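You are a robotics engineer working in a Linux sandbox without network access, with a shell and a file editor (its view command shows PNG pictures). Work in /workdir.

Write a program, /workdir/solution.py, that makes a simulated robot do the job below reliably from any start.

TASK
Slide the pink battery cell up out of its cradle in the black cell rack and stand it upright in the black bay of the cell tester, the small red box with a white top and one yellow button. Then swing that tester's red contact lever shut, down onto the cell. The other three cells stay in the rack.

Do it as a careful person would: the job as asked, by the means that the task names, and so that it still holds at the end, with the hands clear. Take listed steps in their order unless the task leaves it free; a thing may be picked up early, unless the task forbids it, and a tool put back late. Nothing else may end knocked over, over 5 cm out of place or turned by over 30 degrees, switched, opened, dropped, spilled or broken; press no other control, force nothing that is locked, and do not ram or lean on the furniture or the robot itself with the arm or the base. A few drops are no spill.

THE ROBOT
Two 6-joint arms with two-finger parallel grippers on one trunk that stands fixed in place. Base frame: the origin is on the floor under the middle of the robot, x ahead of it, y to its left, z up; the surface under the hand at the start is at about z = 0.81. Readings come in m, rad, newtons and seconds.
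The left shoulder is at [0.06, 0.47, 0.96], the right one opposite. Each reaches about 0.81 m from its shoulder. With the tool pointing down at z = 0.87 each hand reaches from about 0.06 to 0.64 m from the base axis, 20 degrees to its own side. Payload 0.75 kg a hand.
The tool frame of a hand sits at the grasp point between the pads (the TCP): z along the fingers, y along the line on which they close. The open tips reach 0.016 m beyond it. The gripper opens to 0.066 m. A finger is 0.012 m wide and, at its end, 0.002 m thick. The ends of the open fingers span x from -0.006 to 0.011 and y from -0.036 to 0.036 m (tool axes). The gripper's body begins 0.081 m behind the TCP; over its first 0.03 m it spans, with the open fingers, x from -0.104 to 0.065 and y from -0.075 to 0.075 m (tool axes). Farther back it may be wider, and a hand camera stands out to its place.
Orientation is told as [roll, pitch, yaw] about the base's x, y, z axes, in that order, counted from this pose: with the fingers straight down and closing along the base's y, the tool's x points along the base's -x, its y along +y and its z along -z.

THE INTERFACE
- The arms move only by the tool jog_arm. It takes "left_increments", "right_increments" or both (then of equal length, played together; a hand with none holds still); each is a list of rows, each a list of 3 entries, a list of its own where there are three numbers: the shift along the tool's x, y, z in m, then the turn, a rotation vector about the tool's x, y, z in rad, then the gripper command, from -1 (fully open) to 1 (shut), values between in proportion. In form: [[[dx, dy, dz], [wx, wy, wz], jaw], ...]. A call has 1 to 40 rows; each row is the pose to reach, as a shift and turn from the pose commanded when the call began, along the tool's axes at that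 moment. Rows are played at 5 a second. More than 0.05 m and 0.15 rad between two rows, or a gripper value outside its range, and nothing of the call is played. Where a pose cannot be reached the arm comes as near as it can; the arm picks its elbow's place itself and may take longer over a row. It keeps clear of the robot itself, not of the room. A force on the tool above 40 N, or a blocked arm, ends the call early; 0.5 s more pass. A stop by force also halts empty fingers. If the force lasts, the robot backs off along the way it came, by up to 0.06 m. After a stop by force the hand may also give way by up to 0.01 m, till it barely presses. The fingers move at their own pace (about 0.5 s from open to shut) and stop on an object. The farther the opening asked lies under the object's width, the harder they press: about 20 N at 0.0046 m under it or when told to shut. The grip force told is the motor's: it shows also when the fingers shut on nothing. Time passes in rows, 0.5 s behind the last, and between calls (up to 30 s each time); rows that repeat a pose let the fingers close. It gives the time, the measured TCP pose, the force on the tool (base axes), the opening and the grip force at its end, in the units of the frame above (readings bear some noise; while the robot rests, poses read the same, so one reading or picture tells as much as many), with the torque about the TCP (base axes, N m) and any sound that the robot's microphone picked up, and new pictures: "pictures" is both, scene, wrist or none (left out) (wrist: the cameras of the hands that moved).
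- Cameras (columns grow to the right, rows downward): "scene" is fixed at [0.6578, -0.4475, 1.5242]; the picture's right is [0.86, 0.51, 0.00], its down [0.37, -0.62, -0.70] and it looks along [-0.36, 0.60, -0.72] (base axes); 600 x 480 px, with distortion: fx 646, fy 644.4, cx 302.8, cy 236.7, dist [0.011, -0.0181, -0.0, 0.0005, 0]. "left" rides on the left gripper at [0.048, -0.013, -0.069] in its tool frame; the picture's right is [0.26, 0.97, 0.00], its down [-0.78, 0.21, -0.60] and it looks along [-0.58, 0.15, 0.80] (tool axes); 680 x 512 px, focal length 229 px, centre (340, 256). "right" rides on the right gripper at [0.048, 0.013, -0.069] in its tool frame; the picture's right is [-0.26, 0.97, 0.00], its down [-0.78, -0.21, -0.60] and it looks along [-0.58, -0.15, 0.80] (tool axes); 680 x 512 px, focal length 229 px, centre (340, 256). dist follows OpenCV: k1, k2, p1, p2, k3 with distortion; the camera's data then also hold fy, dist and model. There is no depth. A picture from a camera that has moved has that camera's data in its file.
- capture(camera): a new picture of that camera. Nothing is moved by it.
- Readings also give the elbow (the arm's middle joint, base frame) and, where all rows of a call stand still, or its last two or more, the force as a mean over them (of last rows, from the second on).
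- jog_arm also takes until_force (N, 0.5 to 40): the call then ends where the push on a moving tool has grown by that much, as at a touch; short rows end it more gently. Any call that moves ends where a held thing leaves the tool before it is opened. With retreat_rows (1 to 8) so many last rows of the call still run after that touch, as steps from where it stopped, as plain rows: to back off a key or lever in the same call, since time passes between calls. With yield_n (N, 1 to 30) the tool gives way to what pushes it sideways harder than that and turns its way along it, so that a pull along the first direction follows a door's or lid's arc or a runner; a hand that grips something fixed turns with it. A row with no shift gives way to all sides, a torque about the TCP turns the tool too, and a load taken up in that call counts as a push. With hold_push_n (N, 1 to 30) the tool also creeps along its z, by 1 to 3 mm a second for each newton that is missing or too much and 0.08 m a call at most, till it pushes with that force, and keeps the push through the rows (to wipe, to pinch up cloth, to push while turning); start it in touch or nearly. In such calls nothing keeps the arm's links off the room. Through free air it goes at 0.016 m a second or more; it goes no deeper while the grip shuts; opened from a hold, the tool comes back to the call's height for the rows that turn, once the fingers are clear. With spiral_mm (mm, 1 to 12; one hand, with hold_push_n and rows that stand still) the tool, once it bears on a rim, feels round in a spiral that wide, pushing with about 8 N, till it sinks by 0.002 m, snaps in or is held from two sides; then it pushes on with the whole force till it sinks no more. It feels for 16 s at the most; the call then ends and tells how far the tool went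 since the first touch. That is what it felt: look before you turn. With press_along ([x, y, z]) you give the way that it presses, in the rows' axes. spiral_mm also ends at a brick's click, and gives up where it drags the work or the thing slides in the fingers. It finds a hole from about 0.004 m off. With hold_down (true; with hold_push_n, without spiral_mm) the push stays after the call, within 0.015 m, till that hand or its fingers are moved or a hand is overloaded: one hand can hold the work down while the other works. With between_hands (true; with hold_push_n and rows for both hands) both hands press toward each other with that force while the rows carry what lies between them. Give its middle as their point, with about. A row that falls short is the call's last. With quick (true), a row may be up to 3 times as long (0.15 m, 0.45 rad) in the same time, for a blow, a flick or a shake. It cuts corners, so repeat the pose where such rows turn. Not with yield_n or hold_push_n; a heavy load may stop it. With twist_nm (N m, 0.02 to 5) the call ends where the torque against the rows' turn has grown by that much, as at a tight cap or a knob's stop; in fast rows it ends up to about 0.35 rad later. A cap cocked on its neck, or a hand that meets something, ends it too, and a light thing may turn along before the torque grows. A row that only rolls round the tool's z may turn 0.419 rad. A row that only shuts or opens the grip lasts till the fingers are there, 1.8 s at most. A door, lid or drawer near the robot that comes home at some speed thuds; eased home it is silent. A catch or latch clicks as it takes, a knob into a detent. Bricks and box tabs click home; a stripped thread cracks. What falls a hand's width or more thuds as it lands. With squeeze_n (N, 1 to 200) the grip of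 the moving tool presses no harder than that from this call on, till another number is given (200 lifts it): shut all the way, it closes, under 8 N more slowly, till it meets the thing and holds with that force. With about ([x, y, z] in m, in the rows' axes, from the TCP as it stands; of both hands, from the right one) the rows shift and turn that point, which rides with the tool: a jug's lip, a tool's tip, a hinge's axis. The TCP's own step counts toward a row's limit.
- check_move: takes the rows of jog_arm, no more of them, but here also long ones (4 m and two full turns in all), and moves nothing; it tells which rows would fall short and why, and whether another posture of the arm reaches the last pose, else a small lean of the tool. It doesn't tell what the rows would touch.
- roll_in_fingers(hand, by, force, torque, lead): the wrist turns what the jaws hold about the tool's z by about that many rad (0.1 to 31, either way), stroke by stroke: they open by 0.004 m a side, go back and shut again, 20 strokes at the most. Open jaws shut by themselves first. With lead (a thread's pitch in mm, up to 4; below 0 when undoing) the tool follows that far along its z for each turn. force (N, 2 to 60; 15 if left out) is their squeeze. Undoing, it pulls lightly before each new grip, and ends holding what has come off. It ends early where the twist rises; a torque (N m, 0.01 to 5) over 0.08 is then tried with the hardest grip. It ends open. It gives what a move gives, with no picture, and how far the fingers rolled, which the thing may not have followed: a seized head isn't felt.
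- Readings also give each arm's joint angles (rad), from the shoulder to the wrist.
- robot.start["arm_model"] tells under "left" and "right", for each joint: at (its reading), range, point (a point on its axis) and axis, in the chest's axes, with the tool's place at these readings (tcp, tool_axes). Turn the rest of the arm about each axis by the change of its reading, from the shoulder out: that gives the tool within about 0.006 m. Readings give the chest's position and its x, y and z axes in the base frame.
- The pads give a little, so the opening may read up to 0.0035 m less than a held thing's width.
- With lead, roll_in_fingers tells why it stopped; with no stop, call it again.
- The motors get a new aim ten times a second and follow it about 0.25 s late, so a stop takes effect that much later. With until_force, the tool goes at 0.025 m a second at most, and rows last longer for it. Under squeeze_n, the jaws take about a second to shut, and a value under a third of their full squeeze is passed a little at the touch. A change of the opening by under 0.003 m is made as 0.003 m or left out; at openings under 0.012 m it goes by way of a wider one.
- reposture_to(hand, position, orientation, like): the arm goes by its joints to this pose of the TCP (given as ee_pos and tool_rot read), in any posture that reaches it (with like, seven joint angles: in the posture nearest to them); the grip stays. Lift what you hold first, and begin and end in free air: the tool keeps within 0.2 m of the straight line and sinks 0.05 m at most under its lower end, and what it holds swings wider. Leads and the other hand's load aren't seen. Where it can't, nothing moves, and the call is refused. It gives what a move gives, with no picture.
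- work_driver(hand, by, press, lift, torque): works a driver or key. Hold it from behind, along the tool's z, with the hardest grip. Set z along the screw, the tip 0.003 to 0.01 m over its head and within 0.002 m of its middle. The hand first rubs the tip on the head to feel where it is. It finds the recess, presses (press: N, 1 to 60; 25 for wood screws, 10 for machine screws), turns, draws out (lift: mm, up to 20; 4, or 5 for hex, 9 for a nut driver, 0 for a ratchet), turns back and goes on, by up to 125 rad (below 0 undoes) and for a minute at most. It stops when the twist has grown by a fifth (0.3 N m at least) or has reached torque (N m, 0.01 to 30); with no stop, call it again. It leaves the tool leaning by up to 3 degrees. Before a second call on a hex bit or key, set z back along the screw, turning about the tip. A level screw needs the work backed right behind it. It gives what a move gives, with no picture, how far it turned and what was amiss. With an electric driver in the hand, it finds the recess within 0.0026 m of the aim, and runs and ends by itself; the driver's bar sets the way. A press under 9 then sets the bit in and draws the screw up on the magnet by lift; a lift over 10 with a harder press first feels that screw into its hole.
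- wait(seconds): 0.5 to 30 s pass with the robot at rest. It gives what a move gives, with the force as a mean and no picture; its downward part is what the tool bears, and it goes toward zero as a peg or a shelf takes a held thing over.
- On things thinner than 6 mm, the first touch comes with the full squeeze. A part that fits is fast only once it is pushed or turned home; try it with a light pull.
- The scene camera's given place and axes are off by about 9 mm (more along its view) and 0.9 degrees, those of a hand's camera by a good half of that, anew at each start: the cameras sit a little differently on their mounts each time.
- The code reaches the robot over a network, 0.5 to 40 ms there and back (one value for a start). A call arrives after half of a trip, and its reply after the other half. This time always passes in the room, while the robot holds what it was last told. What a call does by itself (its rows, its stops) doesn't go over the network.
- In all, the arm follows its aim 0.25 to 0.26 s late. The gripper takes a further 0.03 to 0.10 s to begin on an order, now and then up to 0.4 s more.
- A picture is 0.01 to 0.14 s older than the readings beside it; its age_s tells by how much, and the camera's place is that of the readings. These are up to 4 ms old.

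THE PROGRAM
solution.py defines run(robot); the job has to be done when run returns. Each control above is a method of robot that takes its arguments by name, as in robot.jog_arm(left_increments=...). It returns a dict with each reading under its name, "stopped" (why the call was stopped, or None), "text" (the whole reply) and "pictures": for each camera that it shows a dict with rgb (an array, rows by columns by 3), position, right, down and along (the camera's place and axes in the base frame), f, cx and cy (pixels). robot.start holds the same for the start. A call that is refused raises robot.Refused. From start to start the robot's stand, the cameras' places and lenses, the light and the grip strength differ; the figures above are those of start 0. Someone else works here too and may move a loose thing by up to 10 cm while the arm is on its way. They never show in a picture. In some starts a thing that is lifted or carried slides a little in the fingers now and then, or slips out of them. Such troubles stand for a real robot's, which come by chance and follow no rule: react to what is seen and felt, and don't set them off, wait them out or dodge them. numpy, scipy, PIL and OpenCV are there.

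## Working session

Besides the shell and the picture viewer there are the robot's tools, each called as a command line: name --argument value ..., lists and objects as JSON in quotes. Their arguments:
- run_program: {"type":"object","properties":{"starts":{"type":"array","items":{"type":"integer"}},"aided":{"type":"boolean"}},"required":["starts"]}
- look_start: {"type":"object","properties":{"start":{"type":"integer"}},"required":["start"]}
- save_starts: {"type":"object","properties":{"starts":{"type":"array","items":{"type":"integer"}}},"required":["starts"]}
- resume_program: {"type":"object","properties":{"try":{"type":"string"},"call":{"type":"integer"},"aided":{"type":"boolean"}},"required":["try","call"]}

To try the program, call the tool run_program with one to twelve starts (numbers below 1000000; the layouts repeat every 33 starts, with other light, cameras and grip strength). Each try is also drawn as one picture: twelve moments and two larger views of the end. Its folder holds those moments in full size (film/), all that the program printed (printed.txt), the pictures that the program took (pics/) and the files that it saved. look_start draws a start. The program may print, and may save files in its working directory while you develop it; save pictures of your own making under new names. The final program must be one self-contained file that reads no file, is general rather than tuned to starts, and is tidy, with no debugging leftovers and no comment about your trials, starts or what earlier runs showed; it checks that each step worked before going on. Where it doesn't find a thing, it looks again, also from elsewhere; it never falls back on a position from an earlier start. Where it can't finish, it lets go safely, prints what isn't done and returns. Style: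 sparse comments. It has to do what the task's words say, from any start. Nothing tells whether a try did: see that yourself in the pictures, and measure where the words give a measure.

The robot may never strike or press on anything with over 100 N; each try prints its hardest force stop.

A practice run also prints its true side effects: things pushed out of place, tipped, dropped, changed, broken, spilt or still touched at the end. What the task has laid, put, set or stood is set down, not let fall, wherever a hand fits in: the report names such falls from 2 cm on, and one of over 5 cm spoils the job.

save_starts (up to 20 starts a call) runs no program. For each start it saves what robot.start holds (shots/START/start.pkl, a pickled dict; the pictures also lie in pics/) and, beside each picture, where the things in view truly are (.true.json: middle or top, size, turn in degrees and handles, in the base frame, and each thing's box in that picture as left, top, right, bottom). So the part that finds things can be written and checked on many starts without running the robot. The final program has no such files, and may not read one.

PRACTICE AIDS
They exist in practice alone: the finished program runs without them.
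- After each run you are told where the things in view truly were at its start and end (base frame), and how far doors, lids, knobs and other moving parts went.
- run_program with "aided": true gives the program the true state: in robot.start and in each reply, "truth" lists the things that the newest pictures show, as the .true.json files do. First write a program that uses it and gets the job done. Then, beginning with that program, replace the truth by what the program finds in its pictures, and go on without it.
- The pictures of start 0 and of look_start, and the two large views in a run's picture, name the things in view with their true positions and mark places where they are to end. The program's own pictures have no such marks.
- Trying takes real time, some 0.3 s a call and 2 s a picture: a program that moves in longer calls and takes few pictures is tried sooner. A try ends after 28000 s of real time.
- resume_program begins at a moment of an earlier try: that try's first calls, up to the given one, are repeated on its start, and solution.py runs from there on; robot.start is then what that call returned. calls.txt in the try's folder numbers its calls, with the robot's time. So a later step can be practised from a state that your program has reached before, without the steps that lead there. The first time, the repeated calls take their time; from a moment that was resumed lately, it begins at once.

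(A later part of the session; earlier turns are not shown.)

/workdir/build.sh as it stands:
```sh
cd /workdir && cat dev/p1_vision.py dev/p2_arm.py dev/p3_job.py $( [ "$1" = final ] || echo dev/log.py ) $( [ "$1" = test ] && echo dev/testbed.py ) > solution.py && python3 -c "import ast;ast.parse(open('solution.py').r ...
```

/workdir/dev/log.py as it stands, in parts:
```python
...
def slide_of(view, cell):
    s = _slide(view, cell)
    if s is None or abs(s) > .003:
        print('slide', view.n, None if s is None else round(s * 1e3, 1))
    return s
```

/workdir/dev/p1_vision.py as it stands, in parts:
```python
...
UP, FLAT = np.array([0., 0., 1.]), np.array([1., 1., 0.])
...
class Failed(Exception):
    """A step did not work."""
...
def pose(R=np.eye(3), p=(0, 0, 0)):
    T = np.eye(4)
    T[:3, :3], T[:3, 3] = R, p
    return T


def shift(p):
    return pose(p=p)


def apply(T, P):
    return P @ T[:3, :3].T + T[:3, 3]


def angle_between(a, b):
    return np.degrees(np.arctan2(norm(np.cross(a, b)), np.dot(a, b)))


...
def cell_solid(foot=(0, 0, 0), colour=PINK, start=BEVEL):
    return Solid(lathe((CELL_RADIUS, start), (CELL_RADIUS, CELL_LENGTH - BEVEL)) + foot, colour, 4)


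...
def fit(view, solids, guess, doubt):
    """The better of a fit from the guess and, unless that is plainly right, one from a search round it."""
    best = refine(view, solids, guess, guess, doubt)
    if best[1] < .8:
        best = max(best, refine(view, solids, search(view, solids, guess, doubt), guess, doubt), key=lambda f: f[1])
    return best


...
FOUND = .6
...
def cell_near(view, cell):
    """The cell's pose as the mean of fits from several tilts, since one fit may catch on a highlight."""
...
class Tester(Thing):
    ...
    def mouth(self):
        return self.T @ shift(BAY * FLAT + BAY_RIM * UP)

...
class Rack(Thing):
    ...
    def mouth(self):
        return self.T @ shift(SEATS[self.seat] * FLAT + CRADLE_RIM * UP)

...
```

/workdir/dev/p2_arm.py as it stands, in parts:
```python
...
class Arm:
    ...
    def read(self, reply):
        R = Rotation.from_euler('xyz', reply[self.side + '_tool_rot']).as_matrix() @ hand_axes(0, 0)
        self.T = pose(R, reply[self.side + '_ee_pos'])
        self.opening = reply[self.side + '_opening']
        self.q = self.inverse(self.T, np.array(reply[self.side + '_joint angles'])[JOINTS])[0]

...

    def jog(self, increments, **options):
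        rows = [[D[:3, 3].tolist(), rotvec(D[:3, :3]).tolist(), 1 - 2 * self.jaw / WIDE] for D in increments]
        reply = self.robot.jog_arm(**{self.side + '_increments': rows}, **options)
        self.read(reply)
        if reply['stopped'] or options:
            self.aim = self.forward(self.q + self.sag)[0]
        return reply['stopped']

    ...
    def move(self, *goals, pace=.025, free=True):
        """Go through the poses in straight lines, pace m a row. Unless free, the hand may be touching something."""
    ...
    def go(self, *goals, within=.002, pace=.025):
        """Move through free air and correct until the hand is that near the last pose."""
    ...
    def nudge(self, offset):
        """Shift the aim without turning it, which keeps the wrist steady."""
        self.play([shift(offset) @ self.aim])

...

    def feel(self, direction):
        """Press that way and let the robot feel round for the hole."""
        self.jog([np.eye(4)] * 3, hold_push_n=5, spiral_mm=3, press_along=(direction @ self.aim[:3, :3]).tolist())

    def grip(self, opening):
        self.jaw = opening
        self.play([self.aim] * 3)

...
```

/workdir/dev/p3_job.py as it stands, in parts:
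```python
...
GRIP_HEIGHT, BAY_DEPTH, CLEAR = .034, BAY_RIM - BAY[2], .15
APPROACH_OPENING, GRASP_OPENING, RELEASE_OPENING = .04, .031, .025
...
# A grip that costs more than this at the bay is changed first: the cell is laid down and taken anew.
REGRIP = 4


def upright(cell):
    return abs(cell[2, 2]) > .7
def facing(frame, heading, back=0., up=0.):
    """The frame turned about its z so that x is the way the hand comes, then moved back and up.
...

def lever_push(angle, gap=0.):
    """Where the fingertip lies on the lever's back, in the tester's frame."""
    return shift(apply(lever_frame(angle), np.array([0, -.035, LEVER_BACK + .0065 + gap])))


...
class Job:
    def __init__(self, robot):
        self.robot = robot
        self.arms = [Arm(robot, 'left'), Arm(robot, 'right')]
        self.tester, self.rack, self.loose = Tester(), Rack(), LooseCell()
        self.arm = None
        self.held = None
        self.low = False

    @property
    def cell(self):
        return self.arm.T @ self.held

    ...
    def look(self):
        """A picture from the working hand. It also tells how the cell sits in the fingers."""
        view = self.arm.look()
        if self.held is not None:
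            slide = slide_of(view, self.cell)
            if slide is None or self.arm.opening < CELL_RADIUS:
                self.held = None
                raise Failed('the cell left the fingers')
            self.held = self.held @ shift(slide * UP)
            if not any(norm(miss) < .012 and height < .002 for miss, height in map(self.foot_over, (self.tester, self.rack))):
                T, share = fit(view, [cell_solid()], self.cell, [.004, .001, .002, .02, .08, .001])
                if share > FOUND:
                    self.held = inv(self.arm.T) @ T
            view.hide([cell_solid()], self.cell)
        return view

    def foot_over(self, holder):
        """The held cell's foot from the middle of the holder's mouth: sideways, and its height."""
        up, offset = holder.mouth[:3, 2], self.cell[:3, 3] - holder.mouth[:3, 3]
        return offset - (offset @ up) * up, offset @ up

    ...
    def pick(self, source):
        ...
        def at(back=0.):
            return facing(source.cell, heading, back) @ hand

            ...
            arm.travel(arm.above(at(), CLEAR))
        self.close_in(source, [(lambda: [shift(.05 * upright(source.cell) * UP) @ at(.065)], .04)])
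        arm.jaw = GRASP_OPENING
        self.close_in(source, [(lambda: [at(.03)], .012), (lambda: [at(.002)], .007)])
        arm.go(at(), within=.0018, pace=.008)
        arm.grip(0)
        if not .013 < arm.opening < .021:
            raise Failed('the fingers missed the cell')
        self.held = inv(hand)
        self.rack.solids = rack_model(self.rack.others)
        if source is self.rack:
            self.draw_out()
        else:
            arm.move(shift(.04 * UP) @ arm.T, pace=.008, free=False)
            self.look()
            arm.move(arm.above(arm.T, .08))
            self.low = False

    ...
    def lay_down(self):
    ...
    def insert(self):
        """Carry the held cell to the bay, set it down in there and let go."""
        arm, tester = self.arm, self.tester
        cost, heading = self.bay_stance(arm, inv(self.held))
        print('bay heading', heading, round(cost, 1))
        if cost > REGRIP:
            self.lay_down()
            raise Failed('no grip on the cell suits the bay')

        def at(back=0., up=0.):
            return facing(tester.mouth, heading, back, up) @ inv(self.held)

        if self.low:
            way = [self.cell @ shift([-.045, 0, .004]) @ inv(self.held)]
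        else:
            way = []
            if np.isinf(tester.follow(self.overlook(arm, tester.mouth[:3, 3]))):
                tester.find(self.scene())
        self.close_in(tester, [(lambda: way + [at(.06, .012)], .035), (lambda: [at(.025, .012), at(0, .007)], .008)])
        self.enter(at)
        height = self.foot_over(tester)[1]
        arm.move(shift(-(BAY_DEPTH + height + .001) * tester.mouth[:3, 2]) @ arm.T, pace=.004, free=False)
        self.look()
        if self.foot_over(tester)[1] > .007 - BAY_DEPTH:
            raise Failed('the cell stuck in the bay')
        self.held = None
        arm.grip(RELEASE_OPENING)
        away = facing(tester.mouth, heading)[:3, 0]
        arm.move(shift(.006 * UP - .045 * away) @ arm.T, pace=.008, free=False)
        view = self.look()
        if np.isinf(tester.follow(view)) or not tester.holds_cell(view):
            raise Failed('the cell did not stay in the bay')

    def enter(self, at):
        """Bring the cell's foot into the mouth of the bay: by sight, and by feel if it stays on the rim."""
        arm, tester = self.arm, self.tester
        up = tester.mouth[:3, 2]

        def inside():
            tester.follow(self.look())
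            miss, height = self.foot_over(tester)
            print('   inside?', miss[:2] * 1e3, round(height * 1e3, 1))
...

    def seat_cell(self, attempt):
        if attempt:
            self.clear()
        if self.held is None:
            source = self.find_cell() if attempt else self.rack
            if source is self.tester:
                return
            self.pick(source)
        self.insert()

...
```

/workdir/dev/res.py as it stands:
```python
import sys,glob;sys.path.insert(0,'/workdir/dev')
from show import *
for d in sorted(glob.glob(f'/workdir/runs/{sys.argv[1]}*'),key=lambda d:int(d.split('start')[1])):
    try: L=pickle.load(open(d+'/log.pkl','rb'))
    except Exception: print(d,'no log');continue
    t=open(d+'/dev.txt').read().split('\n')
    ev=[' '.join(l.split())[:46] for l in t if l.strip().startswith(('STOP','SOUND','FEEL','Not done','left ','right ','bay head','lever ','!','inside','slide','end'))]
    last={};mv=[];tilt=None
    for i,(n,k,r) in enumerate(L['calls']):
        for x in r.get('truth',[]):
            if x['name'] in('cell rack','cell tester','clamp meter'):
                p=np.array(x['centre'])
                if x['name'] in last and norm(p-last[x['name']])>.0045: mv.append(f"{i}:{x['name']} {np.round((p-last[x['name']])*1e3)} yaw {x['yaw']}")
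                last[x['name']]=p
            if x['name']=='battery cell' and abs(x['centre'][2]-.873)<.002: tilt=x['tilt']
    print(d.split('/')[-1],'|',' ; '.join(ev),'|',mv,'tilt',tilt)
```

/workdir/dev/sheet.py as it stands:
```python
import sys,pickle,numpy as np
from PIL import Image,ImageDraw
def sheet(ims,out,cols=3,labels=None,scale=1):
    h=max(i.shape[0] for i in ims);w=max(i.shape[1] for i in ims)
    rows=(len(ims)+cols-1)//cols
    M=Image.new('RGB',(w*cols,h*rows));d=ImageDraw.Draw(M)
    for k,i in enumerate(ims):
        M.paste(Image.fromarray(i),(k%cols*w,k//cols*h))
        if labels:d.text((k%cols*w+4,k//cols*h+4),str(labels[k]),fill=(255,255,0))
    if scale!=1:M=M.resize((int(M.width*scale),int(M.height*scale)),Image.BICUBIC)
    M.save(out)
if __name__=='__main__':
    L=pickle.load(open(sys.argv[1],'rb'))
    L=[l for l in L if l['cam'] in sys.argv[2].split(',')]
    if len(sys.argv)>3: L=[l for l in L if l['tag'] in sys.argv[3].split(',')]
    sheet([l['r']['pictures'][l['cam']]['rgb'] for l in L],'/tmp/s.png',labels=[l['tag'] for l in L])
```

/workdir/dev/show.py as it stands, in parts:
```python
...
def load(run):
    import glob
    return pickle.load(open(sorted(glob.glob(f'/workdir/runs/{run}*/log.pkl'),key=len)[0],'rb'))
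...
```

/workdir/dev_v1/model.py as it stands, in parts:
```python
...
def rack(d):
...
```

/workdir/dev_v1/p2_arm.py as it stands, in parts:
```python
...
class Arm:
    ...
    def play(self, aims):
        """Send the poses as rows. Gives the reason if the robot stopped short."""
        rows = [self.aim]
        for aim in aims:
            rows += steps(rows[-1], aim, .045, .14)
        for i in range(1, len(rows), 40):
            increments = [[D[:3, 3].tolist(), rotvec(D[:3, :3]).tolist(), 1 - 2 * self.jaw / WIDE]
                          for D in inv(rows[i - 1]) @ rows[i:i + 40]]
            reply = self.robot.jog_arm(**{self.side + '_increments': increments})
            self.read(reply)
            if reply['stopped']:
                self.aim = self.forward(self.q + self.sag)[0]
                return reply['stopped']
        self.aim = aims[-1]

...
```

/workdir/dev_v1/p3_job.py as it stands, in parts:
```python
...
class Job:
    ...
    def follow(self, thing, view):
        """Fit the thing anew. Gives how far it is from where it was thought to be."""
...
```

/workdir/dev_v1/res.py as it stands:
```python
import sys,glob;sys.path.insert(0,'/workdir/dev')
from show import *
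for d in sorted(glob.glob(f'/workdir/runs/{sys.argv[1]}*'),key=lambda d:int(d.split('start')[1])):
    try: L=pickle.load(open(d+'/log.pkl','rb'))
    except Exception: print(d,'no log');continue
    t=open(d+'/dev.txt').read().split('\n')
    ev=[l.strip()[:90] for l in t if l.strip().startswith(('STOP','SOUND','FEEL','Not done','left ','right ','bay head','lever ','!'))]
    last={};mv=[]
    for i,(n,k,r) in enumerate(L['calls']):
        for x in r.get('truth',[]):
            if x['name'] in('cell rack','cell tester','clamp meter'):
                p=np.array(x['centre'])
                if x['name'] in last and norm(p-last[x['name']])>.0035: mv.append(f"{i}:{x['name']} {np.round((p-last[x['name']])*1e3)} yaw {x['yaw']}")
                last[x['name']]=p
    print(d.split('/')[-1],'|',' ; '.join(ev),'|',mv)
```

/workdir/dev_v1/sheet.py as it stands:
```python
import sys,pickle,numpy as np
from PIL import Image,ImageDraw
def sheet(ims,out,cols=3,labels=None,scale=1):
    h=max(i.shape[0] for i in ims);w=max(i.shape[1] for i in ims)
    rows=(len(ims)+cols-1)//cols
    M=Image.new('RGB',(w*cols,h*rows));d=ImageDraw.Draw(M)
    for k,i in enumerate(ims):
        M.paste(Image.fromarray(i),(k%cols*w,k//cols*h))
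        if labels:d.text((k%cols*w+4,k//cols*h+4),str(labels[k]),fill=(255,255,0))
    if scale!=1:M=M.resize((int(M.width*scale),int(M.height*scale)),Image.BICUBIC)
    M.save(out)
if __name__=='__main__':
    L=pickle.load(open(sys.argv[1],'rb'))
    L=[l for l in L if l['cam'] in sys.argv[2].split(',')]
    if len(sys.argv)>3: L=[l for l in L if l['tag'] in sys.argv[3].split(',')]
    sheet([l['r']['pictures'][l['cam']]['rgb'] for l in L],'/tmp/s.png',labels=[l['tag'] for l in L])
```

```bash
cd /workdir && python3 - <<'E'
s=open('dev/p3_job.py').read()
def rep(a,b):
    global s
    assert s.count(a)==1,a
    s=s.replace(a,b)
rep('''        self.held = None
        self.low = False

    @property''','''        self.held = None    # the cell's pose in the working hand's frame
        self.known = False  # whether that pose comes from the cradle, which tells it better than a picture
        self.misses = 0     # tries at the bay with this grip
        self.low = False    # whether the hand is down among the things

    @property''')
rep('''                T, share = fit(view, [cell_solid()], self.cell, [.004, .001, .002, .02, .08, .001])
                if share > FOUND:
                    self.held = inv(self.arm.T) @ T
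''','''                seen = cell_near(view, self.cell)
                if seen is not None and (not self.known or angle_between(seen[:3, 2], self.cell[:3, 2]) > 6):
                    self.held, self.known = inv(self.arm.T) @ seen, False
''')
rep('''        self.held = inv(hand)
        self.rack.solids''','''        self.held = between_pads(inv(arm.T) @ source.cell)
        self.known, self.misses = source is self.rack, 0
        self.rack.solids''')
rep('''def lever_push(angle''','''def between_pads(cell):
    """That pose in the tool's frame, centred and squared as the shut fingers leave it."""
    y = np.array([0., 1., 0.])
    z = cell[:3, 2] * (1 - y) / norm(cell[:3, 2] * (1 - y))
    return pose(np.c_[np.cross(y, z), y, z], cell[:3, 3] * (1 - y))


def lever_push(angle''')
rep('''        if cost > REGRIP:
            self.lay_down()
            raise Failed('no grip on the cell suits the bay')
''','''        if cost > REGRIP or self.misses > 1:
            self.lay_down()
            raise Failed('no grip on the cell suits the bay')
''')
a=s.index("        self.enter(at)");b=s.index("        self.held = None\n        arm.grip(RELEASE_OPENING)")
s=s[:a]+'''        ahead = facing(tester.mouth, heading)[:3, 0]
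        if not (any(self.enter(at, offset * ahead) for offset in BAY_SEARCH) and self.sink()):
            self.known, self.misses = False, self.misses + 1
            raise Failed('the cell did not go into the bay')
'''+s[b:]
rep('''        away = facing(tester.mouth, heading)[:3, 0]
        arm.move(shift(.006 * UP - .045 * away)''','''        arm.move(shift(.006 * UP - .045 * ahead)''')
a=s.index("    def enter(self, at)");b=s.index("    def seat_cell")
s=s[:a]+'''    def enter(self, at, offset):
        """Line the cell's foot up with the bay's mouth, off by that much, and lower it. Tells whether it went in."""
        arm, tester = self.arm, self.tester
        up = tester.mouth[:3, 2]
        if self.foot_over(tester)[1] < .003:
            arm.move(shift((.008 - self.foot_over(tester)[1]) * up) @ arm.T, pace=.004, free=False)
            arm.go(shift(offset) @ at(0, .007), within=.004, pace=.006)
            tester.follow(self.look())
        for _ in range(6):
            miss, height = self.foot_over(tester)
            print('   foot', miss[:2] * 1e3, round(height * 1e3, 1))
            if np.abs(offset - miss).max() < .0005:
                break
            arm.nudge(np.clip(.006 - height, -.002, .003) * up + .8 * (offset - miss) * (height > .001))
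        miss, height = self.foot_over(tester)
        arm.move(shift(offset - miss - (height + .007) * up) @ arm.T, pace=.0025, free=False)
        tester.follow(self.look())
        miss, height = self.foot_over(tester)
        print('   inside?', miss[:2] * 1e3, round(height * 1e3, 1))
        return norm(miss) < .007 and height < -.0035

    def sink(self):
        """Push the cell on down to the bay's floor. Tells whether it got there."""
        depth = BAY_DEPTH + self.foot_over(self.tester)[1]
        self.arm.move(shift(-(depth + .001) * self.tester.mouth[:3, 2]) @ self.arm.T, pace=.004, free=False)
        self.look()
        return BAY_DEPTH + self.foot_over(self.tester)[1] < .007

'''+s[b:]
rep('''REGRIP = 4
''','''REGRIP = 4
# The hand's camera tells depth least well, so the cell is also tried these distances farther on.
BAY_SEARCH = (0, 0, -.002, .002, -.004, .004)
''')
open('dev/p3_job.py','w').write(s)
s=open('dev/p2_arm.py').read()
a=s.index("    def feel(");b=s.index("    def grip(")
s=s[:a]+s[b:]
rep('''    def jog(self, increments, **options):''','''    def jog(self, increments):''')
rep('''rows}, **options)''','''rows})''')
rep('''if reply['stopped'] or options:''','''if reply['stopped']:''')
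open('dev/p2_arm.py','w').write(s)
E
sh build.sh; sed -n '/def insert/,/def enter/p' dev/p3_job.py
```

```text
    def insert(self):
        """Carry the held cell to the bay, set it down in there and let go."""
        arm, tester = self.arm, self.tester
        cost, heading = self.bay_stance(arm, inv(self.held))
        print('bay heading', heading, round(cost, 1))
        if cost > REGRIP or self.misses > 1:
            self.lay_down()
            raise Failed('no grip on the cell suits the bay')

        def at(back=0., up=0.):
            return facing(tester.mouth, heading, back, up) @ inv(self.held)

        if self.low:
            way = [self.cell @ shift([-.045, 0, .004]) @ inv(self.held)]
        else:
            way = []
            if np.isinf(tester.follow(self.overlook(arm, tester.mouth[:3, 3]))):
                tester.find(self.scene())
        self.close_in(tester, [(lambda: way + [at(.06, .012)], .035), (lambda: [at(.025, .012), at(0, .007)], .008)])
        ahead = facing(tester.mouth, heading)[:3, 0]
        if not (any(self.enter(at, offset * ahead) for offset in BAY_SEARCH) and self.sink()):
            self.known, self.misses = False, self.misses + 1
            raise Failed('the cell did not go into the bay')
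        self.held = None
        arm.grip(RELEASE_OPENING)
        arm.move(shift(.006 * UP - .045 * ahead) @ arm.T, pace=.008, free=False)
        view = self.look()
        if np.isinf(tester.follow(view)) or not tester.holds_cell(view):
            raise Failed('the cell did not stay in the bay')

    def enter(self, at, offset):
```

run_program --starts '[17,19,20,22,33,34]' --aided true

```text
start 17: the program ran to its end; ended at 64 s after 42 calls; force stops 0; side effects: none; picture: runs/019_start17/film.png
truly, at the start (base frame, m): battery cell middle [0.522, 0.13, 0.849], turned -90.0 degrees; cell tester bay top [0.535, -0.022, 0.841], turned -90.0 degrees; cell tester bay contact lever middle [0.535, 0.009, 0.93], turned to 95.0 degrees (shut 0.0, open 95.0); battery cell middle [0.522, 0.084, 0.849], turned -90.0 degrees; battery cell middle [0.522, 0.176, 0.849], turned -90.0 degrees; cell tester test button middle [0.54, -0.082, 0.843], slid to -0.0 (shut 0.0, open 0.003); cell rack middle [0.55, 0.13, 0.823], turned -90.0 degrees; battery cell middle [0.578, 0.176, 0.849], turned -90.0 degrees; clamp meter second range knob middle [0.525, -0.315, 0.854], turned to 0.0 degrees (shut 0.0, open 150.0); clamp meter middle [0.526, -0.317, 0.827], turned -168.0 degrees; cell tester middle [0.57, -0.05, 0.862], turned -90.0 degrees; second clamp meter jaw trigger middle [0.56, -0.361, 0.827], turned to -0.0 degrees (shut 0.0, open 28.0); second power console voltage knob middle [0.691, 0.27, 0.925], turned to -0.0 degrees (shut 0.0, open 228.0); second power console direct current switch middle [0.695, -0.24, 0.91], turned to -7.0 degrees (shut -7.0, open 7.0); second desk right drawer middle [0.482, -0.29, 0.691], slid to 0.0 (shut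 0.0, open 0.32); second power console direct voltage knob middle [0.691, -0.34, 0.93], turned to 0.0 degrees (shut 0.0, open 240.0)
truly, at the end (base frame, m): battery cell middle [0.534, -0.021, 0.873], turned -90.0 degrees; cell tester bay top [0.535, -0.022, 0.841], turned -90.0 degrees; cell tester bay contact lever middle [0.535, -0.015, 0.911], turned to 0.9 degrees (shut 0.0, open 95.0); clamp meter second range knob middle [0.525, -0.315, 0.854], turned to 0.0 degrees (shut 0.0, open 150.0); clamp meter middle [0.526, -0.317, 0.827], turned -168.0 degrees; second clamp meter jaw trigger middle [0.56, -0.361, 0.827], turned to -0.0 degrees (shut 0.0, open 28.0); battery cell middle [0.522, 0.176, 0.849], turned -90.0 degrees; second power console direct voltage knob middle [0.691, -0.34, 0.93], turned to 0.0 degrees (shut 0.0, open 240.0); battery cell middle [0.578, 0.176, 0.849], turned -90.0 degrees; second power console voltage knob middle [0.691, 0.27, 0.925], turned to -0.0 degrees (shut 0.0, open 228.0); second desk right drawer middle [0.482, -0.29, 0.691], slid to 0.0 (shut 0.0, open 0.32); battery cell middle [0.522, 0.084, 0.849], turned -90.0 degrees; second desk left drawer middle [0.482, 0.31, 0.691], slid to 0.0 (shut 0.0, open 0.32); second power console start button middle [0.695, 0.462, 0.89], slid to -0.0 (shut 0.0, open 0.003); cell rack middle [0.55, 0.13, 0.823], turned -90.0 degrees; second power console direct current switch middle [0.695, -0.24, 0.91], turned to -7.0 degrees (shut -7.0, open 7.0)
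truly, parts that move: cell tester bay contact lever turns from 0 (shut) to 95 (open) degrees: 95 at the start, 0.6 to 95 on the way, 0.9 at the end; cell tester test button slides from 0 (shut) to 3 (open) mm: -0 at the start, -0 to -0 on the way, -0 at the end; clamp meter second range knob turns from 0 (shut) to 150 (open) degrees: 0 at the start, 0 to 0 on the way, 0 at the end; second clamp meter jaw trigger turns from 0 (shut) to 28 (open) degrees: -0 at the start, -0 to -0 on the way, -0 at the end; second power console voltage knob turns from 0 (shut) to 228 (open) degrees: -0 at the start, -0 to -0 on the way, -0 at the end; second power console direct current switch turns from -7 (shut) to 7 (open) degrees: -7 at the start, -7 to -7 on the way, -7 at the end; second desk right drawer slides from 0 (shut) to 320 (open) mm: 0 at the start, 0 to 0 on the way, 0 at the end; second power console direct voltage knob turns from 0 (shut) to 240 (open) degrees: 0 at the start, 0 to 0 on the way, 0 at the end
Done: the pink cell stands in the bay and the lever is shut.

start 19: the program ran to its end; ended at 73 s after 50 calls; force stops 0; side effects: none; picture: runs/019_start19/film.png
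truly, at the start (base frame, m): battery cell middle [0.522, 0.13, 0.849], turned -90.0 degrees; cell tester bay top [0.535, -0.022, 0.841], turned -90.0 degrees; cell tester bay contact lever middle [0.535, 0.009, 0.93], turned to 95.0 degrees (shut 0.0, open 95.0); battery cell middle [0.522, 0.176, 0.849], turned -90.0 degrees; battery cell middle [0.522, 0.084, 0.849], turned -90.0 degrees; cell tester test button middle [0.54, -0.082, 0.843], slid to -0.0 (shut 0.0, open 0.003); cell rack middle [0.55, 0.13, 0.823], turned -90.0 degrees; battery cell middle [0.578, 0.176, 0.849], turned -90.0 degrees; clamp meter second range knob middle [0.525, -0.315, 0.854], turned to 0.0 degrees (shut 0.0, open 150.0); cell tester middle [0.57, -0.05, 0.862], turned -90.0 degrees; clamp meter middle [0.526, -0.317, 0.827], turned -168.0 degrees; second clamp meter jaw trigger middle [0.56, -0.361, 0.827], turned to -0.0 degrees (shut 0.0, open 28.0); second power console voltage knob middle [0.691, 0.27, 0.925], turned to -0.0 degrees (shut 0.0, open 228.0); second power console direct current switch middle [0.695, -0.24, 0.91], turned to -7.0 degrees (shut -7.0, open 7.0); second desk right drawer middle [0.482, -0.29, 0.691], slid to 0.0 (shut 0.0, open 0.32); second desk left drawer middle [0.482, 0.31, 0.691], slid to 0.0 (shut 0.0, open 0.32)
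truly, at the end (base frame, m): battery cell middle [0.536, -0.023, 0.873], turned -95.0 degrees; cell tester bay top [0.535, -0.022, 0.841], turned -90.0 degrees; cell tester bay contact lever middle [0.535, -0.015, 0.91], turned to 0.7 degrees (shut 0.0, open 95.0); clamp meter second range knob middle [0.525, -0.315, 0.854], turned to 0.0 degrees (shut 0.0, open 150.0); clamp meter middle [0.526, -0.317, 0.827], turned -168.0 degrees; second clamp meter jaw trigger middle [0.56, -0.361, 0.827], turned to -0.0 degrees (shut 0.0, open 28.0); battery cell middle [0.522, 0.176, 0.849], turned -90.0 degrees; second power console direct voltage knob middle [0.691, -0.34, 0.93], turned to 0.0 degrees (shut 0.0, open 240.0); battery cell middle [0.578, 0.176, 0.849], turned -90.0 degrees; second power console voltage knob middle [0.691, 0.27, 0.925], turned to -0.0 degrees (shut 0.0, open 228.0); second desk right drawer middle [0.482, -0.29, 0.691], slid to 0.0 (shut 0.0, open 0.32); battery cell middle [0.522, 0.084, 0.849], turned -90.0 degrees; cell rack middle [0.55, 0.13, 0.823], turned -90.0 degrees; second power console direct current switch middle [0.695, -0.24, 0.91], turned to -7.0 degrees (shut -7.0, open 7.0); cell tester test button middle [0.54, -0.082, 0.843], slid to -0.0 (shut 0.0, open 0.003); second logic module first input switch middle [0.734, 0.382, 1.23], turned to -7.0 degrees (shut -7.0, open 7.0)
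truly, parts that move: cell tester bay contact lever turns from 0 (shut) to 95 (open) degrees: 95 at the start, 0.5 to 95 on the way, 0.7 at the end; cell tester test button slides from 0 (shut) to 3 (open) mm: -0 at the start, -0 to -0 on the way, -0 at the end; clamp meter second range knob turns from 0 (shut) to 150 (open) degrees: 0 at the start, 0 to 0 on the way, 0 at the end; second clamp meter jaw trigger turns from 0 (shut) to 28 (open) degrees: -0 at the start, -0 to -0 on the way, -0 at the end; second power console voltage knob turns from 0 (shut) to 228 (open) degrees: -0 at the start, -0 to -0 on the way, -0 at the end; second power console direct current switch turns from -7 (shut) to 7 (open) degrees: -7 at the start, -7 to -7 on the way, -7 at the end; second desk right drawer slides from 0 (shut) to 320 (open) mm: 0 at the start, 0 to 0 on the way, 0 at the end; second desk left drawer slides from 0 (shut) to 320 (open) mm: 0 at the start, 0 to 0 on the way, 0 at the end
Done: the pink cell stands in the bay and the lever is shut.

start 20: the program ran to its end; ended at 67 s after 46 calls; force stops 0; side effects: none; picture: runs/019_start20/film.png
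truly, at the start (base frame, m): battery cell middle [0.522, 0.13, 0.849], turned -90.0 degrees; cell tester bay top [0.535, -0.022, 0.841], turned -90.0 degrees; cell tester bay contact lever middle [0.535, 0.009, 0.93], turned to 95.0 degrees (shut 0.0, open 95.0); battery cell middle [0.522, 0.176, 0.849], turned -90.0 degrees; battery cell middle [0.522, 0.084, 0.849], turned -90.0 degrees; cell tester test button middle [0.54, -0.082, 0.843], slid to -0.0 (shut 0.0, open 0.003); clamp meter second range knob middle [0.525, -0.315, 0.854], turned to 0.0 degrees (shut 0.0, open 150.0); cell rack middle [0.55, 0.13, 0.823], turned -90.0 degrees; battery cell middle [0.578, 0.176, 0.849], turned -90.0 degrees; clamp meter middle [0.526, -0.317, 0.827], turned -168.0 degrees; cell tester middle [0.57, -0.05, 0.862], turned -90.0 degrees; second clamp meter jaw trigger middle [0.56, -0.361, 0.827], turned to -0.0 degrees (shut 0.0, open 28.0); second power console direct current switch middle [0.695, -0.24, 0.91], turned to -7.0 degrees (shut -7.0, open 7.0); second power console voltage knob middle [0.691, 0.27, 0.925], turned to -0.0 degrees (shut 0.0, open 228.0); second desk right drawer middle [0.482, -0.29, 0.691], slid to 0.0 (shut 0.0, open 0.32); second desk left drawer middle [0.482, 0.31, 0.691], slid to 0.0 (shut 0.0, open 0.32)
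truly, at the end (base frame, m): battery cell middle [0.537, -0.022, 0.873], turned -96.0 degrees; cell tester bay top [0.536, -0.022, 0.841], turned -90.0 degrees; cell tester bay contact lever middle [0.536, -0.015, 0.91], turned to 0.7 degrees (shut 0.0, open 95.0); clamp meter second range knob middle [0.525, -0.315, 0.854], turned to 0.0 degrees (shut 0.0, open 150.0); clamp meter middle [0.526, -0.317, 0.827], turned -168.0 degrees; second clamp meter jaw trigger middle [0.56, -0.361, 0.827], turned to -0.0 degrees (shut 0.0, open 28.0); battery cell middle [0.522, 0.176, 0.849], turned -90.0 degrees; second power console direct voltage knob middle [0.691, -0.34, 0.93], turned to 0.0 degrees (shut 0.0, open 240.0); battery cell middle [0.578, 0.176, 0.849], turned -90.0 degrees; second power console voltage knob middle [0.691, 0.27, 0.925], turned to -0.0 degrees (shut 0.0, open 228.0); second desk right drawer middle [0.482, -0.29, 0.691], slid to 0.0 (shut 0.0, open 0.32); battery cell middle [0.521, 0.084, 0.849], turned -90.0 degrees; cell rack middle [0.549, 0.13, 0.823], turned -90.0 degrees; second power console start button middle [0.695, 0.462, 0.89], slid to -0.0 (shut 0.0, open 0.003); second power console direct current switch middle [0.695, -0.24, 0.91], turned to -7.0 degrees (shut -7.0, open 7.0); cell tester test button middle [0.541, -0.082, 0.843], slid to -0.0 (shut 0.0, open 0.003)
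truly, parts that move: cell tester bay contact lever turns from 0 (shut) to 95 (open) degrees: 95 at the start, 0.6 to 95 on the way, 0.7 at the end; cell tester test button slides from 0 (shut) to 3 (open) mm: -0 at the start, -0 to -0 on the way, -0 at the end; clamp meter second range knob turns from 0 (shut) to 150 (open) degrees: 0 at the start, 0 to 0 on the way, 0 at the end; second clamp meter jaw trigger turns from 0 (shut) to 28 (open) degrees: -0 at the start, -0 to -0 on the way, -0 at the end; second power console direct current switch turns from -7 (shut) to 7 (open) degrees: -7 at the start, -7 to -7 on the way, -7 at the end; second power console voltage knob turns from 0 (shut) to 228 (open) degrees: -0 at the start, -0 to -0 on the way, -0 at the end; second desk right drawer slides from 0 (shut) to 320 (open) mm: 0 at the start, 0 to 0 on the way, 0 at the end; second desk left drawer slides from 0 (shut) to 320 (open) mm: 0 at the start, 0 to 0 on the way, 0 at the end
Done: the pink cell stands in the bay and the lever is shut.

start 22: the program ran to its end; ended at 62 s after 38 calls; force stops 0; side effects: none; picture: runs/019_start22/film.png
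truly, at the start (base frame, m): battery cell middle [0.522, 0.13, 0.849], turned -90.0 degrees; cell tester bay top [0.535, -0.022, 0.841], turned -90.0 degrees; cell tester bay contact lever middle [0.535, 0.009, 0.93], turned to 95.0 degrees (shut 0.0, open 95.0); battery cell middle [0.522, 0.084, 0.849], turned -90.0 degrees; battery cell middle [0.522, 0.176, 0.849], turned -90.0 degrees; cell tester test button middle [0.54, -0.082, 0.843], slid to -0.0 (shut 0.0, open 0.003); cell rack middle [0.55, 0.13, 0.823], turned -90.0 degrees; battery cell middle [0.578, 0.176, 0.849], turned -90.0 degrees; clamp meter middle [0.526, -0.317, 0.827], turned -168.0 degrees; cell tester middle [0.57, -0.05, 0.862], turned -90.0 degrees; second clamp meter jaw trigger middle [0.56, -0.361, 0.827], turned to -0.0 degrees (shut 0.0, open 28.0); second power console voltage knob middle [0.691, 0.27, 0.925], turned to -0.0 degrees (shut 0.0, open 228.0); second power console direct current switch middle [0.695, -0.24, 0.91], turned to -7.0 degrees (shut -7.0, open 7.0); second desk right drawer middle [0.482, -0.29, 0.691], slid to 0.0 (shut 0.0, open 0.32); second desk left drawer middle [0.482, 0.31, 0.691], slid to 0.0 (shut 0.0, open 0.32); second power console direct voltage knob middle [0.691, -0.34, 0.93], turned to 0.0 degrees (shut 0.0, open 240.0)
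truly, at the end (base frame, m): battery cell middle [0.534, -0.022, 0.873], turned -98.0 degrees; cell tester bay top [0.535, -0.022, 0.841], turned -90.0 degrees; cell tester bay contact lever middle [0.535, -0.015, 0.91], turned to 0.7 degrees (shut 0.0, open 95.0); clamp meter second range knob middle [0.525, -0.315, 0.854], turned to 0.0 degrees (shut 0.0, open 150.0); clamp meter middle [0.526, -0.317, 0.827], turned -168.0 degrees; second clamp meter jaw trigger middle [0.56, -0.361, 0.827], turned to -0.0 degrees (shut 0.0, open 28.0); battery cell middle [0.522, 0.177, 0.849], turned -90.0 degrees; battery cell middle [0.578, 0.176, 0.849], turned -90.0 degrees; second power console direct voltage knob middle [0.691, -0.34, 0.93], turned to 0.0 degrees (shut 0.0, open 240.0); second power console voltage knob middle [0.691, 0.27, 0.925], turned to -0.0 degrees (shut 0.0, open 228.0); second desk left drawer middle [0.482, 0.31, 0.691], slid to 0.0 (shut 0.0, open 0.32); battery cell middle [0.522, 0.084, 0.849], turned -90.0 degrees; second power console start button middle [0.695, 0.462, 0.89], slid to -0.0 (shut 0.0, open 0.003); cell rack middle [0.55, 0.13, 0.823], turned -90.0 degrees; second power console direct current switch middle [0.695, -0.24, 0.91], turned to -7.0 degrees (shut -7.0, open 7.0); cell tester test button middle [0.54, -0.082, 0.843], slid to -0.0 (shut 0.0, open 0.003)
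truly, parts that move: cell tester bay contact lever turns from 0 (shut) to 95 (open) degrees: 95 at the start, 0.5 to 95 on the way, 0.7 at the end; cell tester test button slides from 0 (shut) to 3 (open) mm: -0 at the start, -0 to -0 on the way, -0 at the end; second clamp meter jaw trigger turns from 0 (shut) to 28 (open) degrees: -0 at the start, -0 to -0 on the way, -0 at the end; second power console voltage knob turns from 0 (shut) to 228 (open) degrees: -0 at the start, -0 to -0 on the way, -0 at the end; second power console direct current switch turns from -7 (shut) to 7 (open) degrees: -7 at the start, -7 to -7 on the way, -7 at the end; second desk right drawer slides from 0 (shut) to 320 (open) mm: 0 at the start, 0 to 0 on the way, 0 at the end; second desk left drawer slides from 0 (shut) to 320 (open) mm: 0 at the start, 0 to 0 on the way, 0 at the end; second power console direct voltage knob turns from 0 (shut) to 240 (open) degrees: 0 at the start, 0 to 0 on the way, 0 at the end
Done: the pink cell stands in the bay and the lever is shut.

start 33: the program ran to its end; ended at 67 s after 46 calls; force stops 0; side effects: none; picture: runs/019_start33/film.png
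truly, at the start (base frame, m): battery cell middle [0.522, 0.08, 0.849], turned -90.0 degrees; cell tester bay top [0.535, -0.072, 0.841], turned -90.0 degrees; cell tester bay contact lever middle [0.535, -0.041, 0.93], turned to 95.0 degrees (shut 0.0, open 95.0); battery cell middle [0.522, 0.126, 0.849], turned -90.0 degrees; battery cell middle [0.522, 0.034, 0.849], turned -90.0 degrees; cell tester test button middle [0.54, -0.132, 0.843], slid to -0.0 (shut 0.0, open 0.003); clamp meter second range knob middle [0.525, -0.365, 0.854], turned to 0.0 degrees (shut 0.0, open 150.0); cell rack middle [0.55, 0.08, 0.823], turned -90.0 degrees; battery cell middle [0.578, 0.126, 0.849], turned -90.0 degrees; clamp meter middle [0.526, -0.367, 0.827], turned -168.0 degrees; cell tester middle [0.57, -0.1, 0.862], turned -90.0 degrees; second clamp meter jaw trigger middle [0.56, -0.411, 0.827], turned to -0.0 degrees (shut 0.0, open 28.0)
truly, at the end (base frame, m): battery cell middle [0.534, -0.072, 0.873], turned -97.0 degrees; cell tester bay top [0.535, -0.072, 0.841], turned -90.0 degrees; cell tester bay contact lever middle [0.535, -0.065, 0.91], turned to 0.7 degrees (shut 0.0, open 95.0); clamp meter second range knob middle [0.525, -0.365, 0.854], turned to 0.0 degrees (shut 0.0, open 150.0); clamp meter middle [0.526, -0.367, 0.827], turned -168.0 degrees; second clamp meter jaw trigger middle [0.56, -0.411, 0.827], turned to -0.0 degrees (shut 0.0, open 28.0); battery cell middle [0.522, 0.126, 0.849], turned -90.0 degrees; second power console direct voltage knob middle [0.691, -0.39, 0.93], turned to 0.0 degrees (shut 0.0, open 240.0); cell tester test button middle [0.54, -0.132, 0.843], slid to -0.0 (shut 0.0, open 0.003); second power console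 start button middle [0.695, 0.412, 0.89], slid to -0.0 (shut 0.0, open 0.003); second desk right drawer middle [0.482, -0.34, 0.691], slid to 0.0 (shut 0.0, open 0.32); battery cell middle [0.578, 0.126, 0.849], turned -90.0 degrees; second power console stop button middle [0.695, 0.47, 0.89], slid to -0.0 (shut 0.0, open 0.003); second power console voltage knob middle [0.691, 0.22, 0.925], turned to -0.0 degrees (shut 0.0, open 228.0); second desk left drawer middle [0.482, 0.26, 0.691], slid to 0.0 (shut 0.0, open 0.32); second milliammeter input switch middle [0.734, -0.419, 1.245], turned to -7.0 degrees (shut -7.0, open 7.0)
truly, parts that move: cell tester bay contact lever turns from 0 (shut) to 95 (open) degrees: 95 at the start, 0.5 to 95 on the way, 0.7 at the end; cell tester test button slides from 0 (shut) to 3 (open) mm: -0 at the start, -0 to -0 on the way, -0 at the end; clamp meter second range knob turns from 0 (shut) to 150 (open) degrees: 0 at the start, 0 to 0 on the way, 0 at the end; second clamp meter jaw trigger turns from 0 (shut) to 28 (open) degrees: -0 at the start, -0 to -0 on the way, -0 at the end; second power console start button slides from 0 (shut) to 3 (open) mm: -0 at the start, -0 to -0 on the way, -0 at the end; second power console stop button slides from 0 (shut) to 3 (open) mm: -0 at the start, -0 to -0 on the way, -0 at the end; second power console voltage knob turns from 0 (shut) to 228 (open) degrees: -0 at the start, -0 to -0 on the way, -0 at the end; second desk left drawer slides from 0 (shut) to 320 (open) mm: 0 at the start, 0 to 0 on the way, 0 at the end
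Done: the pink cell stands in the bay and the lever is shut.

start 34: the program ran to its end; ended at 69 s after 48 calls; force stops 0; side effects: none; picture: runs/019_start34/film.png
truly, at the start (base frame, m): battery cell middle [0.522, 0.18, 0.849], turned -90.0 degrees; cell tester bay top [0.535, 0.028, 0.841], turned -90.0 degrees; cell tester bay contact lever middle [0.535, 0.059, 0.93], turned to 95.0 degrees (shut 0.0, open 95.0); battery cell middle [0.522, 0.226, 0.849], turned -90.0 degrees; battery cell middle [0.522, 0.134, 0.849], turned -90.0 degrees; battery cell middle [0.578, 0.226, 0.849], turned -90.0 degrees; cell rack middle [0.55, 0.18, 0.823], turned -90.0 degrees; cell tester test button middle [0.54, -0.032, 0.843], slid to -0.0 (shut 0.0, open 0.003); second power console voltage knob middle [0.691, 0.32, 0.925], turned to -0.0 degrees (shut 0.0, open 228.0); cell tester middle [0.57, 0.0, 0.862], turned -90.0 degrees; clamp meter second range knob middle [0.525, -0.265, 0.854], turned to 0.0 degrees (shut 0.0, open 150.0); clamp meter middle [0.526, -0.267, 0.827], turned -168.0 degrees; second desk left drawer middle [0.482, 0.36, 0.691], slid to 0.0 (shut 0.0, open 0.32); second clamp meter jaw trigger middle [0.56, -0.311, 0.827], turned to -0.0 degrees (shut 0.0, open 28.0)
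truly, at the end (base frame, m): battery cell middle [0.534, 0.027, 0.873], turned -82.0 degrees; cell tester bay top [0.534, 0.028, 0.841], turned -90.0 degrees; cell tester bay contact lever middle [0.534, 0.035, 0.911], turned to 0.9 degrees (shut 0.0, open 95.0); clamp meter second range knob middle [0.525, -0.265, 0.854], turned to 0.0 degrees (shut 0.0, open 150.0); battery cell middle [0.524, 0.227, 0.849], turned -87.0 degrees; clamp meter middle [0.526, -0.267, 0.827], turned -168.0 degrees; second clamp meter jaw trigger middle [0.56, -0.311, 0.827], turned to -0.0 degrees (shut 0.0, open 28.0); battery cell middle [0.58, 0.229, 0.849], turned -87.0 degrees; battery cell middle [0.528, 0.135, 0.849], turned -87.0 degrees; cell rack middle [0.554, 0.182, 0.823], turned -87.0 degrees; second power console voltage knob middle [0.691, 0.32, 0.925], turned to -0.0 degrees (shut 0.0, open 228.0); second power console direct voltage knob middle [0.691, -0.29, 0.93], turned to 0.0 degrees (shut 0.0, open 240.0); second desk right drawer middle [0.482, -0.24, 0.691], slid to 0.0 (shut 0.0, open 0.32)
truly, parts that move: cell tester bay contact lever turns from 0 (shut) to 95 (open) degrees: 95 at the start, 0.6 to 95 on the way, 0.9 at the end; cell tester test button slides from 0 (shut) to 3 (open) mm: -0 at the start, -0 to -0 on the way, -0 at the end; second power console voltage knob turns from 0 (shut) to 228 (open) degrees: -0 at the start, -0 to -0 on the way, -0 at the end; clamp meter second range knob turns from 0 (shut) to 150 (open) degrees: 0 at the start, 0 to 0 on the way, 0 at the end; second desk left drawer slides from 0 (shut) to 320 (open) mm: 0 at the start, 0 to 0 on the way, 0 at the end; second clamp meter jaw trigger turns from 0 (shut)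 to 28 (open) degrees: -0 at the start, -0 to -0 on the way, -0 at the end; second power console direct voltage knob turns from 0 (shut) to 240 (open) degrees: 0 at the start, 0 to 0 on the way, 0 at the end; second desk right drawer slides from 0 (shut) to 320 (open) mm: 0 at the start, 0 to 0 on the way, 0 at the end
Done: the pink cell stands in the bay and the lever is shut.
```

```bash
cd /workdir && python3 dev/res.py 019 | cut -c1-400; sed -n 1,30p runs/019_start34/dev.txt; grep -h -A1 foot runs/019_start19/dev.txt | head -30
```

```text
019_start17 | left 0 70 ; slide 16 3.6 ; slide 16 6.3 ; slide 16 11.1 ; bay heading 0 1.0 ; slide 18 3.9 ; slide 18 7.2 ; slide 18 11.1 ; slide 20 3.9 ; slide 20 6.6 ; slide 20 11.7 ; slide 23 3.9 ; slide 23 6.6 ; slide 23 11.7 ; inside? [-0.9 1.2] -11.2 ; lever left -12 66 0.2 ; lever angle 2 | [] tilt 0
019_start19 | left 0 70 ; slide 18 4.2 ; slide 18 7.8 ; slide 18 12.3 ; bay heading -4 1.2 ; slide 20 3.9 ; slide 20 7.2 ; slide 20 12.6 ; slide 22 3.9 ; slide 22 7.2 ; slide 22 11.7 ; slide 26 4.2 ; slide 26 8.1 ; slide 26 12.6 ; inside? [ 0.5 -0.2] -3.7 ; lever left -20 66 0.3 ; lever angle 2 | [] tilt 0
019_start20 | left 0 70 ; slide 16 5.1 ; slide 16 9.0 ; bay heading -4 1.1 ; slide 18 5.7 ; slide 18 9.6 ; slide 22 5.4 ; slide 22 9.3 ; inside? [ 1.4 -0.3] -5.2 ; lever left -20 66 0.3 ; lever angle 3 | [] tilt 0
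019_start22 | left 0 70 ; slide 16 3.9 ; slide 16 7.5 ; slide 16 12.0 ; bay heading -4 1.1 ; slide 18 4.2 ; slide 18 7.8 ; slide 18 12.6 ; slide 20 4.2 ; slide 20 7.2 ; slide 20 12.6 ; inside? [-0.1 1.2] -10.7 ; lever left -16 66 0.2 ; lever angle 2 | [] tilt 0
019_start33 | right 16 70 ; slide 16 3.6 ; slide 16 6.9 ; slide 16 11.7 ; slide 20 3.6 ; slide 20 6.9 ; slide 20 11.7 ; bay heading 8 0.0 ; slide 22 3.3 ; slide 22 6.3 ; slide 22 11.1 ; slide 24 6.3 ; slide 24 11.1 ; inside? [-1.2 0.5] -7.6 ; lever right 4 62 0.0 ; lever angle 2 | [] tilt 0
019_start34 | left 0 70 ; slide 17 6.3 ; slide 17 10.8 ; bay heading 4 0.1 ; slide 19 3.3 ; slide 19 6.9 ; slide 19 10.8 ; slide 21 3.3 ; slide 21 6.9 ; slide 21 11.4 ; slide 24 3.3 ; slide 24 6.9 ; slide 24 11.4 ; inside? [-1.1 -0.6] -5.3 ; lever left -4 62 0.0 ; lever angle 2 | [] tilt 0
1 fit 4 0.87 [ 0.7  4.8 -4.8] [-0.1  0.   0.3]
2 fit 4 0.99 [ 7.  -1.  -5.1] [-0.2  0.2 -0.1]
4 move r [ 320. -380. 1070.] err [-2.  -1.3  0.6] 1.1 deg F [9.2, 6.5, 8.3] q 2.11 1.19
5 move l [ 401.9  184.2 1003.2] err [-0.   1.1 -0.2] 0.2 deg F [11.5, -14.0, 2.7] q 1.87 0.84
6 fit 13 0.93 [12.  14.8 -8.1] [-0.6  1.4  1.3]
left 0 70
7 move l [442.2 184.5 897.8] err [-1.6 -0.2 -3.3] 0.6 deg F [3.5, -2.8, 6.3] q 2.12 0.88
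8 fit 15 0.85 [12.  21.8  5.4] [ 0.9 -1.3  2. ]
9 move l [487.8 204.9 849.1] err [ 0.6  0.  -2.1] 0.4 deg F [-9.4, 7.9, 7.6] q 2.06 0.89
10 fit 15 0.92 [ 3.2 -1.1  3.3] [ 0.1 -0.5  0.4]
11 move l [518.7 203.7 851.1] err [-0.2 -0.4 -2.5] 0.3 deg F [-12.3, 8.7, 7.1] q 1.97 0.84
12 move l [518.7 203.7 851.1] err [ 0.2 -0.3  0.5] 0.3 deg F [10.4, -9.2, -10.1] q 1.97 0.85
13 fit 15 0.77 [ 4.3 -0.1  0.8] [-0.1 -0.6  2.7]
14 move l [524.7 202.6 851.5] err [-1.2 -0.1 -0.4] 0.2 deg F [-11.9, 8.8, 5.8] q 1.95 0.84
16 move l [524.  202.4 882.4] err [-0.7  0.6  1. ] 0.1 deg F [10.1, -11.1, -10.9] q 1.96 0.81
slide 17 6.3
slide 17 10.8
17 fit 13 0.76 [-1.6 -1.1 -0.7] [-0.2  0.7 -0.4]
bay heading 4 0.1
18 move l [463.2  30.9 909.2] err [ 0.1  1.8 -3.9] 0.7 deg F [-7.8, 19.3, 4.2] q 1.39 1.05
slide 19 3.3
slide 19 6.9
slide 19 10.8
19 fit 13 0.92 [10.1 16.8 -5.6] [1.7 0.1 1.7]
20 move l [531.9  47.7 895.8] err [-1.1  0.1 -1.5] 0.4 deg F [-13.0, 18.1, 3.2] q 1.26 0.94
slide 21 3.3
slide 21 6.9
slide 21 11.4
21 fit 13 0.82 [ 0.8 -3.7  4.3] [-0.4 -0.  -0.2]
22 move l [531.1  47.8 900.9] err [-0.   0.5 -2.8] 0.3 deg F [-0.7, 3.0, -8.9] q 1.26 0.95
   foot [1.2 0.2] 6.2
   foot [1.3 0.2] 6.7
   foot [0.8 0.2] 6.8
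   foot [ 0.6 -0.1] 6.7
   foot [-0.3 -1. ] 6.7
   foot [-0.2 -1.2] 7.1
33 move l [512.  -38.5 894.4] err [ 0.5 -0.3  2.2] 0.2 deg F [-1.1, -0.5, 5.5] q 0.96 0.94
```

```bash
cd /workdir && python3 - <<'E'
s=open('dev/log.py').read()
s=s.replace("if s is None or abs(s) > .003:","if sys._getframe(1).f_code.co_name == 'look' and (s is None or abs(s) > .003):")
s+='''

_near = cell_near
def cell_near(view, cell):
    T = _near(view, cell)
    if T is not None:
        D = inv(cell) @ T
        print(view.n, 'near', (apply(D, .032 * UP) - .032 * UP) * 1e3, np.degrees(D[:2, 2]))
    return T
'''
open('dev/log.py','w').write(s)
E
python3 dev/show.py 019_start34 8,10,13 full; python3 - <<'E'
import sys;sys.path.insert(0,'/workdir/dev')
from show import *
L=load('019_start34')
for i,(n,k,r) in enumerate(L['calls'][:20]):
    print(i,n,[ (x['centre'],x['yaw']) for x in r.get('truth',[]) if x['name']=='cell rack'], r.get('left_ee_pos'), r.get('left_tool_rot'))
E
```

```text
[1, 2, 3, 6, 8, 10, 13, 17, 19, 21, 24, 32, 34, 37, 39, 44]
0 start [([0.55, 0.18, 0.823], -90.0)] [0.3592, 0.215, 1.0508] [0.01, 0.011, 0.0]
1 capture [([0.55, 0.18, 0.823], -90.0)] None None
2 capture [([0.55, 0.18, 0.823], -90.0)] None None
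3 capture [([0.55, 0.18, 0.823], -90.0)] None None
4 jog_arm [([0.55, 0.18, 0.823], -90.0)] [0.3592, 0.2149, 1.0508] [0.009, 0.011, 0.0]
5 jog_arm [([0.55, 0.18, 0.823], -90.0)] [0.4019, 0.1853, 1.003] [0.002, -0.625, -0.14]
6 capture [([0.55, 0.18, 0.823], -90.0)] None None
7 jog_arm [([0.55, 0.18, 0.823], -90.0)] [0.4406, 0.1843, 0.8945] [-0.032, -1.164, 0.021]
8 capture [([0.55, 0.18, 0.823], -90.0)] None None
9 jog_arm [([0.55, 0.18, 0.823], -90.0)] [0.4884, 0.2049, 0.847] [0.019, -1.19, -0.016]
10 capture [([0.55, 0.18, 0.823], -90.0)] None None
11 jog_arm [([0.554, 0.182, 0.823], -87.0)] [0.5185, 0.2033, 0.8486] [0.014, -1.197, -0.014]
12 jog_arm [([0.554, 0.182, 0.823], -87.0)] [0.5189, 0.2034, 0.8516] [-0.005, -1.205, 0.007]
13 capture [([0.554, 0.182, 0.823], -87.0)] None None
14 jog_arm [([0.554, 0.182, 0.823], -87.0)] [0.5235, 0.2025, 0.8511] [0.0, -1.21, 0.002]
15 jog_arm [([0.554, 0.182, 0.823], -87.0)] [0.5237, 0.2024, 0.8509] [0.002, -1.21, 0.0]
16 jog_arm [([0.554, 0.182, 0.823], -87.0)] [0.5233, 0.203, 0.8834] [-0.004, -1.211, 0.006]
17 capture [([0.554, 0.182, 0.823], -87.0)] None None
18 jog_arm [([0.554, 0.182, 0.823], -87.0)] [0.4633, 0.0327, 0.9053] [-0.046, -1.18, 0.117]
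19 capture [([0.554, 0.182, 0.823], -87.0)] None None
```

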